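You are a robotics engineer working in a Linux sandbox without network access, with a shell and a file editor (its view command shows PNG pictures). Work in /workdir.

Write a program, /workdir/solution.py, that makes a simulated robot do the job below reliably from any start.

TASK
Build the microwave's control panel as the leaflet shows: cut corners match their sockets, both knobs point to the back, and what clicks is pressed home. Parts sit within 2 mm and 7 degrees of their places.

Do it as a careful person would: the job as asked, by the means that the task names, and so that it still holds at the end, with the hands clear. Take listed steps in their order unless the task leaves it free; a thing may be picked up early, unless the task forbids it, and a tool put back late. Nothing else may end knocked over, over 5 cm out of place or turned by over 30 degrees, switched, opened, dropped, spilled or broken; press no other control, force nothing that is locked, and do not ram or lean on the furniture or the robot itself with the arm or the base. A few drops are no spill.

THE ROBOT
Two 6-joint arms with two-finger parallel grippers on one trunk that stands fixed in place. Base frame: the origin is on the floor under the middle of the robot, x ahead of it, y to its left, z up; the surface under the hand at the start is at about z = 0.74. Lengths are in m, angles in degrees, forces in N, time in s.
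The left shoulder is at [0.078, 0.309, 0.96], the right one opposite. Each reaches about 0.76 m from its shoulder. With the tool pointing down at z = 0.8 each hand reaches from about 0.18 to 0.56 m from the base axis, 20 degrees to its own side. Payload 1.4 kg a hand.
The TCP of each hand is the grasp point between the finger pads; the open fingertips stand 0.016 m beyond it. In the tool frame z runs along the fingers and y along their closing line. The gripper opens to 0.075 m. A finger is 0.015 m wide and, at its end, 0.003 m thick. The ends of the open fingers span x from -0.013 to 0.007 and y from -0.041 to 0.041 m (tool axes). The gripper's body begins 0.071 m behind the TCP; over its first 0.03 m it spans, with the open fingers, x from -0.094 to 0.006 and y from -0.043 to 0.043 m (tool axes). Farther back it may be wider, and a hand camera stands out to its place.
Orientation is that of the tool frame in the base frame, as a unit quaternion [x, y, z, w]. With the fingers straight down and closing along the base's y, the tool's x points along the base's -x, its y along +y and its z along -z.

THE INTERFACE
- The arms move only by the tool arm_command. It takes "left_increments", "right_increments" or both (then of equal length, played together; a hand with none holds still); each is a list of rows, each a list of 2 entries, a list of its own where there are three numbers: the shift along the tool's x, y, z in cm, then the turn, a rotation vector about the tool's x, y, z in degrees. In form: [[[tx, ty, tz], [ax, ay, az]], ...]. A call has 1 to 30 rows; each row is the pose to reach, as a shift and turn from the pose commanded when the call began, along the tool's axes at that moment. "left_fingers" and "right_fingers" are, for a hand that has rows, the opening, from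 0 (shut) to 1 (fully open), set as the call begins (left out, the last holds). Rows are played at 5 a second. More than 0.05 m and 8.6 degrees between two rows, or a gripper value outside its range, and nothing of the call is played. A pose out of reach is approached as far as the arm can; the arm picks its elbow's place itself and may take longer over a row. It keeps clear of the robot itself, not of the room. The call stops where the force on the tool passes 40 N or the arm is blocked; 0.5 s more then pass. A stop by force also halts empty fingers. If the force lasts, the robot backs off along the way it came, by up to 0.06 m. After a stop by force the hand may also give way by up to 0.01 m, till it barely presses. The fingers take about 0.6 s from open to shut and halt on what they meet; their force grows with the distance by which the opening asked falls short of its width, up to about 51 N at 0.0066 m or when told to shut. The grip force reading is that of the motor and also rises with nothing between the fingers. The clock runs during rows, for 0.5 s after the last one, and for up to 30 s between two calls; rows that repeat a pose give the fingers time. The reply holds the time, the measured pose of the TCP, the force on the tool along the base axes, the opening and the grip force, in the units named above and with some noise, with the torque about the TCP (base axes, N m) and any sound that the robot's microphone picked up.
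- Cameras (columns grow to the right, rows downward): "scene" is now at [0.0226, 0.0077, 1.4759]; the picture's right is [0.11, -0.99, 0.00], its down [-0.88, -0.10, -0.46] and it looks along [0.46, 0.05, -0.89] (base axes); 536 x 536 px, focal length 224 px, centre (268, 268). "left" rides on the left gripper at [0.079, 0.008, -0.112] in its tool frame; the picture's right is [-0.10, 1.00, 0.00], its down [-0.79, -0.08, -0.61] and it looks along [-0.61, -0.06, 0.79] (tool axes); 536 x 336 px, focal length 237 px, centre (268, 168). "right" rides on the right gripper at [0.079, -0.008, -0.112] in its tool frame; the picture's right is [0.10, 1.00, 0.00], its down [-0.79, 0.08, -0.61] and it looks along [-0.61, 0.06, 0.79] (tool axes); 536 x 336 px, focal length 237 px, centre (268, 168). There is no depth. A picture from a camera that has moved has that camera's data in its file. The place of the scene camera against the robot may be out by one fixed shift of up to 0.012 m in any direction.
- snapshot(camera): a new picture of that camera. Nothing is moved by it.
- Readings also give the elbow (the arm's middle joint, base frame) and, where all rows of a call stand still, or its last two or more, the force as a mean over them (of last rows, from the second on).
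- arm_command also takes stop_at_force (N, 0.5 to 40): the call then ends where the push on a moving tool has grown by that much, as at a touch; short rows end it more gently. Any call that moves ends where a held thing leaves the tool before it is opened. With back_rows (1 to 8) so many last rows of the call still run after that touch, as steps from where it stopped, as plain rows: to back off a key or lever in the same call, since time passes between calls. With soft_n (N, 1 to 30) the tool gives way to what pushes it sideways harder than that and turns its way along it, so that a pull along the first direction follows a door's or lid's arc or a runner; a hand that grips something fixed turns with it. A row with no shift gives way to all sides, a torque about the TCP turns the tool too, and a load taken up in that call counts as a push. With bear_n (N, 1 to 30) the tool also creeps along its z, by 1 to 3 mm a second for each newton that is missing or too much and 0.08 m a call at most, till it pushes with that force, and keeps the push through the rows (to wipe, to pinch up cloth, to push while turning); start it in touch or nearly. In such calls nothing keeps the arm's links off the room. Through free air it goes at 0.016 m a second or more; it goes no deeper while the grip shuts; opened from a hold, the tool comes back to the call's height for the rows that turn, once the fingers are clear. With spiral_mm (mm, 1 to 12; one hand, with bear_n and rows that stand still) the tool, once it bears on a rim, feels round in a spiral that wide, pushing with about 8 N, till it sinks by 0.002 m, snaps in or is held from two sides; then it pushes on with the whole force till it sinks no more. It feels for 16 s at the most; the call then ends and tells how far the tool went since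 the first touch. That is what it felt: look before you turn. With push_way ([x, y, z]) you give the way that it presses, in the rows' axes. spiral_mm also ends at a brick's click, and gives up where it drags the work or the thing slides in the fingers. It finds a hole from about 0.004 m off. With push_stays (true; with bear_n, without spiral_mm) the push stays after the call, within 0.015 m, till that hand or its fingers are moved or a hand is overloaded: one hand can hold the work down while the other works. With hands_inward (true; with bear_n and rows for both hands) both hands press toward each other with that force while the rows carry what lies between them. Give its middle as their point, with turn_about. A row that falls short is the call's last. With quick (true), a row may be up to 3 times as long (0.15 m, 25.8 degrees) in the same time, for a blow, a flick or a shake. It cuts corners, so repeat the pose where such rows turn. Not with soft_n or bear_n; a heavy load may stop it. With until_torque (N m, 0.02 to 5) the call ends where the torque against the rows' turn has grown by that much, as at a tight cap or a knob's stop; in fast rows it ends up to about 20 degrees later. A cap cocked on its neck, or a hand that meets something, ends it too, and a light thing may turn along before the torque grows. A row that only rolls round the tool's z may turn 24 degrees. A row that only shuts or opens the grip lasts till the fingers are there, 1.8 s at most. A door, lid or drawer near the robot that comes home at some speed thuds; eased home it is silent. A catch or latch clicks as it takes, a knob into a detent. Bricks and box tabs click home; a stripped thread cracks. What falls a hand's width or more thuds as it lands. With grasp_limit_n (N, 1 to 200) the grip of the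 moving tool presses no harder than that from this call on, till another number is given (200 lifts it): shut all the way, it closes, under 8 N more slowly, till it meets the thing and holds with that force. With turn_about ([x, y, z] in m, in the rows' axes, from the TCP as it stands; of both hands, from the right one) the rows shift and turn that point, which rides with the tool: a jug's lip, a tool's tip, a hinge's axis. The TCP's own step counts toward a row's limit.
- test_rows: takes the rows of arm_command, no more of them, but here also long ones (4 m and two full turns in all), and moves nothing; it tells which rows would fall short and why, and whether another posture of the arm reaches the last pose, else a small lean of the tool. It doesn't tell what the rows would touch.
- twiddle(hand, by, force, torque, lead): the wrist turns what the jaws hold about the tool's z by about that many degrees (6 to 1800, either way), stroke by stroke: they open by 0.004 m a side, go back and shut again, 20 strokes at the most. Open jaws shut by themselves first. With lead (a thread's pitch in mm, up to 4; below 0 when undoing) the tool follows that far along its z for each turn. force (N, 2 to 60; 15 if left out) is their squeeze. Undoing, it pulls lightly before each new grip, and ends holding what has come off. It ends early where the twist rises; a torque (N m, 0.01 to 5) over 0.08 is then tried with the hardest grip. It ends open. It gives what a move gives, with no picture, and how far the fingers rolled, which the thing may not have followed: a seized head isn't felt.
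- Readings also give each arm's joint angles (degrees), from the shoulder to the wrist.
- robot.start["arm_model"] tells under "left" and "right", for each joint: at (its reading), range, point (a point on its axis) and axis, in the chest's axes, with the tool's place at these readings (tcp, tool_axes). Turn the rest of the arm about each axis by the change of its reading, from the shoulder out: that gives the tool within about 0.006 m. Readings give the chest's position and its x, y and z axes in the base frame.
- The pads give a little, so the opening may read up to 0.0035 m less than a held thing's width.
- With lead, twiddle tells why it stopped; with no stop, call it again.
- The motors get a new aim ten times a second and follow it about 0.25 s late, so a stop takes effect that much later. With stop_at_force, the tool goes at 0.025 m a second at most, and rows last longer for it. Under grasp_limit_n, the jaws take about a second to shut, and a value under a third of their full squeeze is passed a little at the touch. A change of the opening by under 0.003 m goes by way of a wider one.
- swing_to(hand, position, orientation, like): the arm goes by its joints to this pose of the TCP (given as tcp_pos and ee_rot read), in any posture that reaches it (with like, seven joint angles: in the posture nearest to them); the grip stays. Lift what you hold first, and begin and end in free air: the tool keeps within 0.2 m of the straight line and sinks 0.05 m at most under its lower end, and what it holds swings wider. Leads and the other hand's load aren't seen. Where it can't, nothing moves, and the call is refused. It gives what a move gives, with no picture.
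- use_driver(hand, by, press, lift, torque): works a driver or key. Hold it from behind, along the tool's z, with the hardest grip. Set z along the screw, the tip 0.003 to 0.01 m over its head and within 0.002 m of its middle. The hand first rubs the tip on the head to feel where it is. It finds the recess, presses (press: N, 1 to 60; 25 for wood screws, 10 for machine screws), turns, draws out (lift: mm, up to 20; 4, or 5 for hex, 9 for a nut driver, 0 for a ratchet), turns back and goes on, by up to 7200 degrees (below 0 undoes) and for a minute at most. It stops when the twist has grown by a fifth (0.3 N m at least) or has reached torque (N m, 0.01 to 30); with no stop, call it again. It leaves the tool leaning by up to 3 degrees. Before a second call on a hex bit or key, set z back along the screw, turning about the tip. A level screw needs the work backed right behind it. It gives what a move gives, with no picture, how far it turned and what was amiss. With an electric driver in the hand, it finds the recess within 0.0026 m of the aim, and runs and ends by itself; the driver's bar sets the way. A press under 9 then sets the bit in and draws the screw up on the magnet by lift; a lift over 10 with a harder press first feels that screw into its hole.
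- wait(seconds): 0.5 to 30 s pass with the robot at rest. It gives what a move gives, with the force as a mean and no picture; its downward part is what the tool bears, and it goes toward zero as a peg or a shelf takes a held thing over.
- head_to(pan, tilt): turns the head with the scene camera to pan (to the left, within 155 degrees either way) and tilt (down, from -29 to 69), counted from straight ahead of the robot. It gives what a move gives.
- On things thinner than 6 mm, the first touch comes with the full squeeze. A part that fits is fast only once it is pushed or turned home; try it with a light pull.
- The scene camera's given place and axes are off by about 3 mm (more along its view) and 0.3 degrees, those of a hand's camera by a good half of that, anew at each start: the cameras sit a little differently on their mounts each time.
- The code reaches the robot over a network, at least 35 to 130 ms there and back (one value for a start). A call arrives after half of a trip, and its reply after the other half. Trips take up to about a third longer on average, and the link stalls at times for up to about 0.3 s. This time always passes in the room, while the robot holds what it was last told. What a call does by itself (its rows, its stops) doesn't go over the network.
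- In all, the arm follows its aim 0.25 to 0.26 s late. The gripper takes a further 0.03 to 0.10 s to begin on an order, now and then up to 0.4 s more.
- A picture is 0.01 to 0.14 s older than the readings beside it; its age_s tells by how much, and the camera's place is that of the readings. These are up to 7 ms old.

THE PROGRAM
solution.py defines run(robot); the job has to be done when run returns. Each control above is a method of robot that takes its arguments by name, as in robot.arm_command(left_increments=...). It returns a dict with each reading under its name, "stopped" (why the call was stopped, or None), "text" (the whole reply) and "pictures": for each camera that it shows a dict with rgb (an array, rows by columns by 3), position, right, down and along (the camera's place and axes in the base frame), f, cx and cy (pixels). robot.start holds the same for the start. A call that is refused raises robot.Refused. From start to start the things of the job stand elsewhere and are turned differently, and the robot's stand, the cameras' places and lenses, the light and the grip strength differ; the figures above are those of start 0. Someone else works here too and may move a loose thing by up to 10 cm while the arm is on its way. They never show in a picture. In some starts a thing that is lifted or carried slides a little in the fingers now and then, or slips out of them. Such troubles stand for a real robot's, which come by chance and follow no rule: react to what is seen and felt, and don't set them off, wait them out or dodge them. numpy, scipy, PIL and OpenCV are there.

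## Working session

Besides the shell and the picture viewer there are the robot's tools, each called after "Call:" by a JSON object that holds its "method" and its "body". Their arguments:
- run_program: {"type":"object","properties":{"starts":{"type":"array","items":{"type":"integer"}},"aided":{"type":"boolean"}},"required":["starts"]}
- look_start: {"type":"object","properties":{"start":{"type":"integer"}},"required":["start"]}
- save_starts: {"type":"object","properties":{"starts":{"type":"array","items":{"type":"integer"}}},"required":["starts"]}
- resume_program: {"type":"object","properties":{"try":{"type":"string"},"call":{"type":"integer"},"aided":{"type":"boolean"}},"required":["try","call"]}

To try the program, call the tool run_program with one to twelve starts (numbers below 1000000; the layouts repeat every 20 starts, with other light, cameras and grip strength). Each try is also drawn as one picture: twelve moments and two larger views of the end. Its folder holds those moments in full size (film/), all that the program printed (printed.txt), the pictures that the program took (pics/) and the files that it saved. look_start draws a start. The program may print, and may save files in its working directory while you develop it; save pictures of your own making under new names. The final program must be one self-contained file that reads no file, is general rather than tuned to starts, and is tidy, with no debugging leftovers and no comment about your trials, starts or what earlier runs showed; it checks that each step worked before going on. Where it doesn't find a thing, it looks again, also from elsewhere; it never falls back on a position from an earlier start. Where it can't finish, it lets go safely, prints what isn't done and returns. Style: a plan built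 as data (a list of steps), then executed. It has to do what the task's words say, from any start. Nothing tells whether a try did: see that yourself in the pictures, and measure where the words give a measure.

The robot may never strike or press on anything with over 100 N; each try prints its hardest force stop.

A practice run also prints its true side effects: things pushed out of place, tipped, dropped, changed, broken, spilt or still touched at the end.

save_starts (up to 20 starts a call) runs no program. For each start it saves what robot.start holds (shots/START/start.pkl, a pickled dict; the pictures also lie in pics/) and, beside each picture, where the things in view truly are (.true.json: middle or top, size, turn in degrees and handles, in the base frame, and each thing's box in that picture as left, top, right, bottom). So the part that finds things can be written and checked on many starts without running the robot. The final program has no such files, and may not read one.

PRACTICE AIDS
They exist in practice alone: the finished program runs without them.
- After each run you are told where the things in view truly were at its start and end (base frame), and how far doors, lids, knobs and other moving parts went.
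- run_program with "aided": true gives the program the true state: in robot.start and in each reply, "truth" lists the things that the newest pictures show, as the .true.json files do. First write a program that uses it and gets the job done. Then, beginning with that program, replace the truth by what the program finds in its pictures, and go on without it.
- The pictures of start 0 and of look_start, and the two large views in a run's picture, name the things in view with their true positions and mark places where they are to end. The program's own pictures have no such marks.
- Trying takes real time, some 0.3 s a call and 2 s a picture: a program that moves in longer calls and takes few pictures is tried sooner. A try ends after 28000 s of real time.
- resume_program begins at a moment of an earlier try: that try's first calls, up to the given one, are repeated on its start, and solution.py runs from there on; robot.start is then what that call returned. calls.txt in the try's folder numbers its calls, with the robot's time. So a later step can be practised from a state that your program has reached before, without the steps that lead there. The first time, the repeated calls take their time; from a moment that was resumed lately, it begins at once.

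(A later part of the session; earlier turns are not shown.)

View /tmp/z.png

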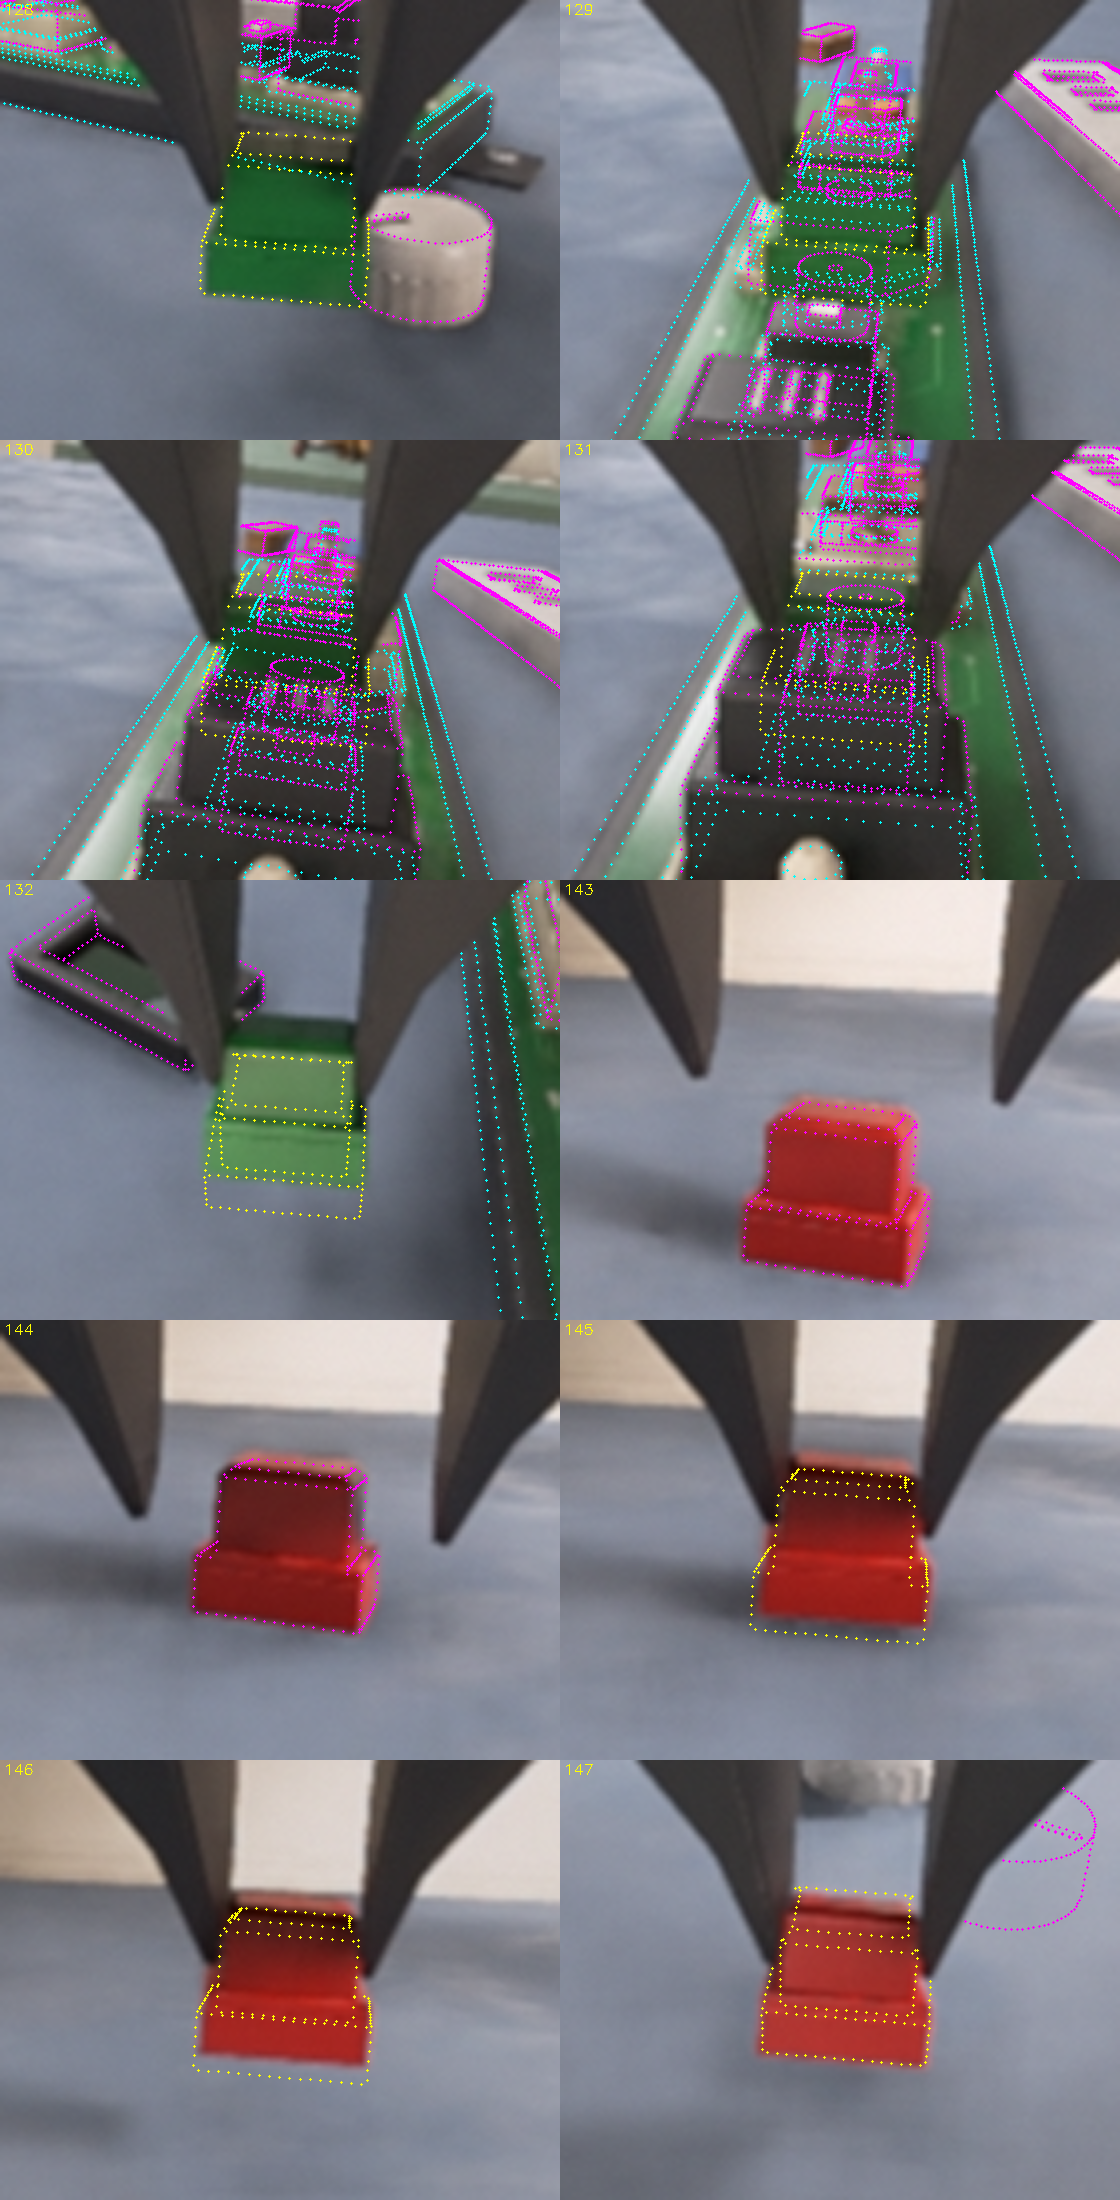

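```bash
cd /workdir; wc -l src/*.py dev/dbg.py dev/x_full.py; cat build.sh; cat dev/x_full.py; cat src/k_seating.py src/l_job.py
```

```text
   103 src/a_geometry.py
    80 src/b_shapes.py
   140 src/c_parts.py
    40 src/d_kinematics.py
   152 src/e_fitting.py
   235 src/f_arm.py
   348 src/g_seeing.py
    87 src/h_planning.py
   121 src/i_routes.py
   274 src/j_handling.py
   292 src/k_seating.py
   173 src/l_job.py
    57 dev/dbg.py
    19 dev/x_full.py
  2121 total
#!/bin/bash
# usage: build.sh main-file   (debug build)
cd /workdir; cat src/[a-w]_*.py dev/dbg.py "$@" > solution.py; python3 -c "import solution" 
def run(robot):
    bench = Bench(robot)
    done = 0
    try:
        take_bearings(bench)
        look_around(bench)
        checkpoint(bench)
        for step in PLAN:
            carry_out(bench, step)
            done += 1
            checkpoint(bench)
        review(bench, PLAN[COVER:])
        for arm in bench.arms:
            park(bench, arm)
    except Exception as e:
        import traceback
        note('CRASH', traceback.format_exc())
        print('CRASH', repr(e)[:100])
    print(done, 'done; cpu', round(time.process_time()), 'real', round(time.time() - DBG['t0']))
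# ---------------------------------------------------------------- seating parts

BESIDE_BOARD = np.array([0, -65, 48.0])


@dataclass(eq=False)
class Step:
    """One part of the leaflet.

    x: its place along the board; foot: its foot's height over the board when home; entry: that height when it first meets its seat;
    way: how it is brought in; press: where it is pressed till it clicks, if it does; plug: the size of what has to mate.
    """
    kind: Kind
    x: float
    foot: float
    entry: float
    way: callable
    press: tuple = None
    plug: tuple = None

    def seats(self, board):
        return board @ frame([self.x, 0, self.foot], yaw=np.arange(0, 360, self.kind.period))


def shove(pose, down=0.0, along=(0, 0), rows=2):
    """A stroke: the part goes to the pose while it is pressed down and pushed sideways."""
    return rows, pose, np.array([*along, -down], float)


class Seating:
    """A held part over its seat. Poses and forces are given in the seat's frame."""

    def __init__(self, bench, hold, step, goal):
        self.bench, self.hold, self.arm, self.step, self.goal = bench, hold, hold.arm, step, goal
        self.mouth, self.view, self.clicks = step.entry - step.foot, None, clicks(bench)

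    def tool(self, pose):
        return self.view.to_arm @ self.goal @ pose @ inv(self.arm.in_hand)

    @property
    def part(self):
        """Where the part is by the arm's readings."""
        return inv(self.view.to_arm @ self.goal) @ self.arm.pose @ self.arm.in_hand

    @property
    def miss(self):
        return gap(frame(), self.part)

    def look(self, learn=False):
        earlier, self.view = self.view, self.bench.look(self.arm, learn=learn)
        if earlier is not None and earlier.anchored and not self.view.anchored and not learn:
            self.view.to_arm, self.view.anchored = earlier.to_arm, True
        check_hold(self.bench, self.arm, self.view)
        note('  MISS', self.view.anchored, self.miss, truth_at(self.goal))  #D

    def hover(self, pose, within=1.5):
        for _ in range(3):
            self.arm.settle(self.tool(pose), within / 1.5, 2.5)
            self.look()
            if apart(self.part, pose) + abs(np.radians(gap(pose, self.part)[5])) * self.step.kind.size[0] / 5 < within:
                break

    def work(self, *strokes):
        self.arm.work([(rows, self.tool(pose), self.goal[:3, :3] @ force) for rows, pose, force in strokes], foot_of(self.hold))
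        note('   felt', strokes[-1][2], self.miss)  #D

    def land(self, pose, force):
        """Comes down by position, and pushes only once it must be in touch: a push into free air would carry the soft arm aside."""
        self.work(shove(raised(pose, 1)), shove(raised(pose, -2)), shove(raised(pose, -2), force))

    def lift_off(self):
        self.arm.relax()
        rise(self.arm, max(4, self.mouth + 6 - self.miss[2]))

    def gauge(self):
        """Corrects the part's distance from the camera, knowing that its foot rests on the seat's mouth."""
        part, eye = self.part, apply(self.part @ inv(self.arm.in_hand), self.arm.mount[:3, 3])
        sight = unit(apply(part, [0, 0, 8]) - eye)
        shift = sight * (self.mouth - part[2, 3]) / sight[2]
        note('  gauge', shift @ sight)  #D
        if np.linalg.norm(shift) < 4.5:
            self.arm.in_hand = self.arm.in_hand @ inv(part) @ frame(0.7 * shift) @ part

    def clicked(self):
        return clicks(self.bench) > self.clicks

    def is_in(self):
        miss = self.miss
        return -4 < miss[2] < 0.5 * self.mouth and np.hypot(*miss[:2]) < 3.5


def clicks(bench):
    """How many parts are clicked home, going by the sounds of those that went in and those that came out again."""
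    return bench.sounds.count('snap') - bench.sounds.count('pop')


def corner_first(seating, sense, offset):
    """Dips one corner, slides it against the seat's walls and then stands the part up, so that errors of some mm don't matter."""
    step, arm, mouth = seating.step, seating.arm, seating.mouth
    plug = np.array(step.plug or step.kind.size[:2])
    corners = unit(disc(2, corners=8)) if step.kind.round else rect(2, 2)
    dip = 3.0 if step.kind.round else np.clip(0.11 * plug.min(), 1.5, 3.0)
    terrain = terrain_of(seating.bench, margin=1.0)

    def canted(corner, back, height=0.0):
        slope = np.degrees(np.arctan(np.minimum(dip / plug, 0.22))) * corner
        return nudge([*(-sense * back * corner), mouth + height, -slope[1], slope[0], 0])

    def awkwardness(corner):
        tool = seating.tool(canted(corner, offset))
        squeeze = terrain.clearance(raised(inv(seating.view.to_arm) @ tool, 1), hand_points(arm.opening + 1.5)) < 0
        return 3 * squeeze + sense * unit(corner) @ inv(arm.in_hand)[:2, 0]

    corners = [corner for corner in corners if arm.leeway(seating.tool(canted(corner, offset, 6))) > 0]
    for corner in (4 * sorted(corners, key=awkwardness))[:4]:
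        note(' way', corner)  #D
        along = sense * unit(corner)
        seating.hover(canted(corner, offset, 6))
        seating.land(canted(corner, offset), 2.2)
        for push in (1.0, 1.8, 2.6):
            seating.work(shove(canted(corner, -0.6, -2), 2.2, push * along, 3))
            if seating.miss[:2] @ along > 4:
                break
        else:
            seating.work(shove(frame([0, 0, mouth - 3]), 3, 1.5 * along, 4), shove(frame(), 6, rows=4), shove(frame(), 6),
                         shove(frame(), 2, rows=3))
        if seating.clicked():
            return True
        seating.look()
        if seating.is_in():
            return True
        if np.hypot(*seating.miss[:2]) < 6 and tilt_of(seating.part) < 4:
            seating.gauge()
        seating.lift_off()
    return False


def into_socket(seating):
    return corner_first(seating, 1, 2.6)


def over_peg(seating):
    return corner_first(seating, -1, 1.7 if seating.step.kind.round else 2.0)


def onto_clips(seating):
    """Lays the fuse on the far slope of its clips' mouths, where it shows clearly how it lies, and draws it down into them."""
    eye = apply(inv(seating.arm.in_hand), seating.arm.mount[:3, 3])
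    away = np.array([-np.sign(eye[0]), 0.0])

    def beyond():
        seating.look()
        x, y, z = seating.miss[:3] - [0, 0, seating.mouth]
        note('NOTE lay', unit(np.array([away[0] * eye[2], abs(eye[0])])) @ [x, z], x, y, z)  #D
        return unit(np.array([away[0] * eye[2], abs(eye[0])])) @ [x, z] if abs(y) < 2.2 and z < 3.5 else np.inf

    for _ in range(6):
        rest = frame([*(0.7 * away), seating.mouth])
        seating.hover(raised(rest, 5), 1.2)
        seating.land(rest, 1.5)
        off, first = beyond(), seating.miss[:2] @ away
        for push in (0.8, 1.6, 2.4):
            if 0.7 < off < 3.2:
                sunk = frame([0, 0, seating.mouth - 2])
                seating.work(shove(sunk, 2.5, -push * away, 3), shove(sunk, 2.5, -push * away), shove(sunk, 2.5))
                off = beyond()
        if -0.7 < off <= 0.9 and first - seating.miss[:2] @ away < 4:
            return True
        seating.lift_off()
    return False


def onto_posts(seating):
    """Lowers the fascia over the shafts; once they are through, the pointed posts lead it on while it is wiggled and pressed."""
    def heights():
        return apply(seating.part, POSTS)[:, 2]

    seating.arm.glide(seating.tool(frame(BESIDE_BOARD * UP)))
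    seating.arm.settle(seating.tool(frame([0, 0, 32])), 2, 3)
    wiggled = 0
    for aim in ((0, 0), (0, 0), *disc(2.2, corners=4), *disc(3.4, corners=6)):
        note(' way', aim)  #D
        seating.hover(frame([*aim, seating.mouth + 9]), 1.0)
        seating.land(frame([*aim, seating.mouth + 1]), 1.0)
        seating.look()
        if heights().mean() < seating.mouth + 1.2:
            for force, twist in ((2.5, 0), (3.5, 0.4), (3.5, -0.4), (6, 0.4), (6, -0.4), (9, 0)):
                seating.work(shove(frame([0, 0, heights().mean() - 2], yaw=twist), force, rows=4))
                note('    ends', heights())  #D
                if heights().max() < 6.5:
                    return True
            seating.look()  #D
            wiggled += 1
        seating.lift_off()
        if wiggled == 2:
            break
    return False


def seat(bench, hold, step, goal):
    """Brings the held part into its seat and lets it go."""
    arm, seating = hold.arm, Seating(bench, hold, step, goal)
    note('SEAT', yaw_of(goal), 'pitch', np.degrees(np.arcsin(-hold.tool[2, 0])), 'heading', wrap(yaw_of(goal @ hold.tool) - 180), 'leeway', arm.leeway(goal @ hold.tool), 'tip', apply(hold.tool, PAD)[:, 2].min())  #D
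    travel(arm, goal @ frame(BESIDE_BOARD if step.kind is FASCIA else [0, 0, seating.mouth + 16]) @ inv(arm.in_hand), terrain_of(bench))
    seating.look(learn=True)
    if not step.way(seating):
        raise Trouble(f'the {step.kind.name} does not go in')
    for force in (13, 20) if step.press and step.kind is not FUSE else ():
        if not seating.clicked():
            seating.work(shove(frame(), force, rows=5), shove(frame(), force), shove(frame(), 2, rows=4))
    arm.held.fitted = True
    let_go(bench, hold, goal)


def hand_for(bench, tools, opening, terrain):
    """The arm that takes one of these tool poses most easily, and the index of that pose."""
    costs = np.array([strain(arm, raised(tools, 3), opening, terrain) + np.abs(gap(arm.pose, tools)[:, 3:]).sum(1) / 300
                      + (apart(arm.pose, tools) > 100) for arm in bench.arms])
    for side, i in np.column_stack(np.unravel_index(np.argsort(costs, None)[:8], costs.shape)):
        arm = bench.arms[side]
        make_way(bench, arm)
        if np.isfinite(costs[side, i]) and reachable(arm, tools[i], 20):
            return arm, i
    raise Trouble('no hand reaches there')


def poke(bench, thing, point, forces=(10, 17, 24)):
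    """Presses on a part with the shut fingertips, harder and harder till something clicks."""
    headings = (-30, 0, 30) if thing.kind is FUSE else range(-90, 91, 30)
    tools = np.array([grasp(Grip(0, heading, 0, 0), pitch) for heading in headings for pitch in PITCHES])
    tips = np.array([PAD[(PAD @ tool[2, :3]).argmin()] for tool in tools])
    tools = frame(apply(thing.pose, point) - apply(tools, tips[:, None])[:, 0]) @ tools
    arm, i = hand_for(bench, tools, 0, terrain_of(bench, margin=1.0))
    note('POKE', thing.kind.name, arm.side, 'pitch', np.degrees(np.arcsin(-tools[i][2, 0])), 'heading', wrap(yaw_of(tools[i]) - 180))  #D
    travel(arm, raised(tools[i], 22), terrain_of(bench), 0)
    tool, before = bench.look(arm, learn=False).to_arm @ tools[i], clicks(bench)
    proud = 4.7 if thing.kind is FUSE else 1.5
    arm.settle(raised(tool, proud + 5), 0.9, 2.5)
    try:
        arm.work([(3, raised(tool, proud - 3), 0 * UP), (2, raised(tool, proud - 3), -3 * UP)], tips[i])
        for force in forces:
            note('  poked', force, arm.pose[:3, 3] - tool[:3, 3])  #D
            if clicks(bench) > before or apart(arm.pose, tool) > 5:
                break
            arm.work([(5, tool, -force * UP), (1, tool, -force * UP)], tips[i])
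        arm.relax()
    except Stopped:
        pass
    rise(arm, 30)


def centre_fuse(bench, fuse):
    """Shuts the fingers round the fuse's ends and its clips together, just above the end stops, which sets it between them."""
    tools = fuse.pose @ np.array([grasp(Grip(0, heading, 32, 4.2), pitch) for heading in (0, 180) for pitch in PITCHES])
    arm, i = hand_for(bench, tools, 43, terrain_of(bench, margin=1.0))
    note('NOTE centre')  #D
    travel(arm, raised(tools[i], 22), terrain_of(bench), 43)
    tool = bench.look(arm, learn=False).to_arm @ tools[i]
    for higher in (0, 1.2, 2.4):
        arm.settle(raised(tool, higher), 1.5, 0.7)
        arm.relax()
        arm.grip(0)
        width = arm.opening
        note('NOTE width', arm.opening)  #D
        arm.grip(43)
        if width < 32.5:
            break
    rise(arm, 30)


def how_it_sits(bench, views, step, thing):
    """The pose of a part that has been let go in its seat, and the fit's support. It may lean, or lie on the seat's mouth."""
    kind, mouth = thing.kind, step.entry - step.foot
    if kind is FUSE:
        doubt, starts = spread(0.3, 2, 0.5, 3, 0.1, 1), [frame([0, y, z]) for y in (0, -3, 3) for z in (0, mouth)]
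    else:
        leans = [(angle * x, angle * y) for angle in (9, 18, 30) for x, y in ((1, 0), (0, 1), (-1, 0), (0, -1)) if kind is not FASCIA]
        doubt = spread(0.7, 0.7, 1.5, 3, 3, 2)
        starts = [frame(), frame([0, 0, mouth])] + [frame([0, 0, 6]) @ nudge([0, 0, 0, *lean, 0]) @ frame([0, 0, -6]) for lean in leans]
    found = []
    for start in starts:
        pose, known, supports = thing.pose @ start, doubt, []
        for view in views:
            pose, known, support = refine(view, view.pose, kind, pose, known, bench.around(view, thing), 2.5)
            supports += [] if np.isnan(support) else [support]
        found.append((pose, np.mean(supports or 0)))
    bonus = 0.0 if kind is FUSE else 0.1
    pose, support = max(found, key=lambda entry: entry[1] + bonus * (entry is found[0]))
    note('  AFTER', kind.name, len(views), gap(thing.pose, pose), support, found[0][1], truth_at(thing.pose))  #D
    return pose, support


# ---------------------------------------------------------------- the job

PLAN = [
    Step(FUSE, -18, 5.1, 9.8, onto_clips, press=(0, 0, 6)),
    Step(BUZZER, 50, 0, RIM, into_socket, press=(0, 0, 13)),
    Step(RELAY, -74, 0, RIM, into_socket, press=(0, 0, 16.5)),
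    Step(DISPLAY, -114, 0, RIM, into_socket, press=(0, 0, 17)),
    Step(TIMER, 14, 0, RIM, into_socket),
    Step(SELECTOR, -44, 0, RIM, into_socket),
    Step(SWITCH, 74, 0, RIM, into_socket, press=(0, 0, 15.5)),
    Step(SWITCH, 98, 0, RIM, into_socket, press=(0, 0, 15.5)),
    Step(PLUNGER, 126, 0, RIM, into_socket),
    Step(START_KEY, 98, 9, 13.4, over_peg, plug=(12, 20)),
    Step(STOP_KEY, 74, 9, 13.4, over_peg, plug=(12, 20)),
    Step(FASCIA, 0, 7.5, 18, onto_posts, press=(-15, 0, 16)),
    Step(BEZEL, -114, 20.4, 23.5, into_socket, press=(0, 0, 3.4), plug=(42.8, 18.3)),
    Step(SMALL_KNOB, -44, 24.5, 34, over_peg, plug=(6, 6)),
    Step(LARGE_KNOB, 14, 24.5, 34, over_peg, plug=(6, 6)),
]
COVER = [step.kind for step in PLAN].index(FASCIA)


def look_at(bench, spot, wanted):
    """Surveys a spot on the table from close by and from several sides, until something that is wanted shows."""
    for view in views_of(bench, level(spot), 260, (0, 45, -45)):
        bench.survey(view)
        if wanted():
            return


def find(bench, kind):
    """The likeliest loose part of that kind; if none is known, it is looked for where it was last, among surplus sightings, and everywhere."""
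    def candidates():
        return [thing for thing in bench.loose() if thing.kind is kind]

    if kind in bench.missed:
        spot = bench.missed.pop(kind)
        if not any(apart(thing.pose, spot) < 120 and thing.score > 0.6 for thing in candidates()):
            look_at(bench, spot, lambda: any(apart(thing.pose, spot) < 120 for thing in candidates()))
    for thing in sorted(bench.loose(), key=worth):
        if not candidates() and sum(other.kind is thing.kind for other in bench.loose()) > bench.lacks(thing.kind):
            thing.score = min(thing.score, 0.3)
            look_at(bench, thing.pose, candidates)
    if not candidates():
        look_around(bench, 10, candidates)
    if not candidates():
        raise Trouble(f'the {kind.name} is nowhere to be seen')
    return max(candidates(), key=worth)


def others_than(bench, thing):
    return placed(other for other in bench.things if other is not thing)


def first_reachable(hold, choices):
    for _, pose, is_seat in choices:
        if reachable(hold.arm, pose @ hold.tool, 25):
            return pose, is_seat
    raise Trouble('the hand can take its part nowhere')


def bring(bench, step, thing):
    """Takes a part to its seat, changing grip on the table as often as needed. Returns the arm that seated it."""
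    for _ in range(5):
        routes = Routes(bench, step.kind, others_than(bench, thing), step.seats(bench.board))
        hold = pick(bench, thing, routes.picks(thing.pose))
        pose, is_seat = first_reachable(hold, routes.puts(hold, thing.pose))
        if is_seat:
            seat(bench, hold, step, pose)
            return hold.arm
        put(bench, hold, pose)
    raise Trouble(f'the {step.kind.name} comes no nearer to its seat')


def set_down(bench, arm):
    """Puts a held part on the nearest free spot of the table."""
    kind, here = arm.held.kind, arm.pose @ arm.in_hand
    hold = Hold(arm, inv(arm.in_hand), min(kind.grips, key=lambda grip: abs(grip.width - arm.opening)))
    put(bench, hold, first_reachable(hold, Ground(bench, kind, others_than(bench, arm.held)).rests(hold, here))[0])


def recover(bench):
    """Gets the hands free and clear after trouble."""
    for arm in bench.arms:
        if arm.held is not None and arm.opening > 4:
            rise(arm, 25)
            set_down(bench, arm)
        elif arm.held is not None:
            bench.forget(arm.held, arm.pose @ arm.in_hand)
            arm.held = None
        if terrain_of(bench).clearance(arm.pose, hand_points(arm.opening)) < 15:
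            arm.grip(min(arm.opening + 6, FULL_OPENING))
            rise(arm, 35)


def fitted_in(bench, step):
    return next((thing for thing in bench.things if thing.fitted and thing.kind is step.kind
                 and apart(thing.pose, step.seats(bench.board)[0]) < 5), None)


def sits_right(step, thing, pose, support):
    miss = np.abs(gap(thing.pose, pose))
    if thing.kind is FUSE:
        return support > 0.55 and miss[0] < 2.5
    return support > 0.55 and np.hypot(*miss[:2]) < 1.8 and miss[2] < 2.6 and np.hypot(*miss[3:5]) < 5.5 and miss[5] < 6.5


def examine(bench, step, thing):
    """How far a part in its seat is off. If a look from several sides bears out that it sits wrong, it counts as loose again."""
    arm = min(bench.arms, key=lambda arm: apart(arm.pose, thing.pose))
    views = [bench.look(arm, learn=False)] if apart(arm.pose, thing.pose) < 45 else []
    pose, support = how_it_sits(bench, views, step, thing) if views else (thing.pose, 0.0)
    if not sits_right(step, thing, pose, support):
        views = list(views_of(bench, raised(thing.pose, 12), 185, (-40, 40)))
        pose, support = how_it_sits(bench, views, step, thing)
    if not sits_right(step, thing, pose, support):
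        thing.fitted, thing.askew, thing.pose = False, True, pose
        if support < 0.55:
            bench.forget(thing, pose)
        raise Trouble(f'the {thing.kind.name} does not sit right')
    return gap(thing.pose, pose)


def unlatched(bench):
    """How many of the fitted parts that click are not clicked home."""
    return sum(step.press is not None and fitted_in(bench, step) is not None for step in PLAN) - clicks(bench)


def make_fast(bench, step):
    """Checks a part that has been let go and presses it till it clicks, and after it any neighbour that was heard to come out."""
    thing = fitted_in(bench, step)
    if step.press is None:
        examine(bench, step, thing)
    for attempt in range(4 if thing.kind is FUSE else 0):
        off = abs(examine(bench, step, thing)[1])
        if off > (0.6 if unlatched(bench) > 0 else 1.1):
            centre_fuse(bench, thing)
        elif unlatched(bench) <= 0:
            break
        if unlatched(bench) > 0:
            poke(bench, thing, step.press)
    covered = fitted_in(bench, PLAN[COVER]) is not None
    for other in sorted(PLAN[COVER:] if covered else PLAN, key=lambda other: abs(other.x - step.x)):
        if unlatched(bench) > 0 and other.press is not None and fitted_in(bench, other) is not None:
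            examine(bench, other, fitted_in(bench, other))
            poke(bench, fitted_in(bench, other), other.press)
    if unlatched(bench) > 0:
        note('NOTE UNLATCHED')  #D
        bench.sounds += ['snap'] * unlatched(bench)


def review(bench, steps):
    """Goes over the parts that merely rest in their seats, as the hands may have brushed them since."""
    for step in steps:
        if step.press is None or fitted_in(bench, step) is None:
            carry_out(bench, step)


def carry_out(bench, step):
    for _ in range(7):
        try:
            if fitted_in(bench, step) is None:
                if step is PLAN[COVER]:
                    review(bench, PLAN[:COVER])
                bring(bench, step, find(bench, step.kind))
            make_fast(bench, step)
            return
        except Trouble as trouble:
            note('TROUBLE', trouble)  #D
            recover(bench)
    raise Trouble(f'the {step.kind.name} could not be fitted')
```

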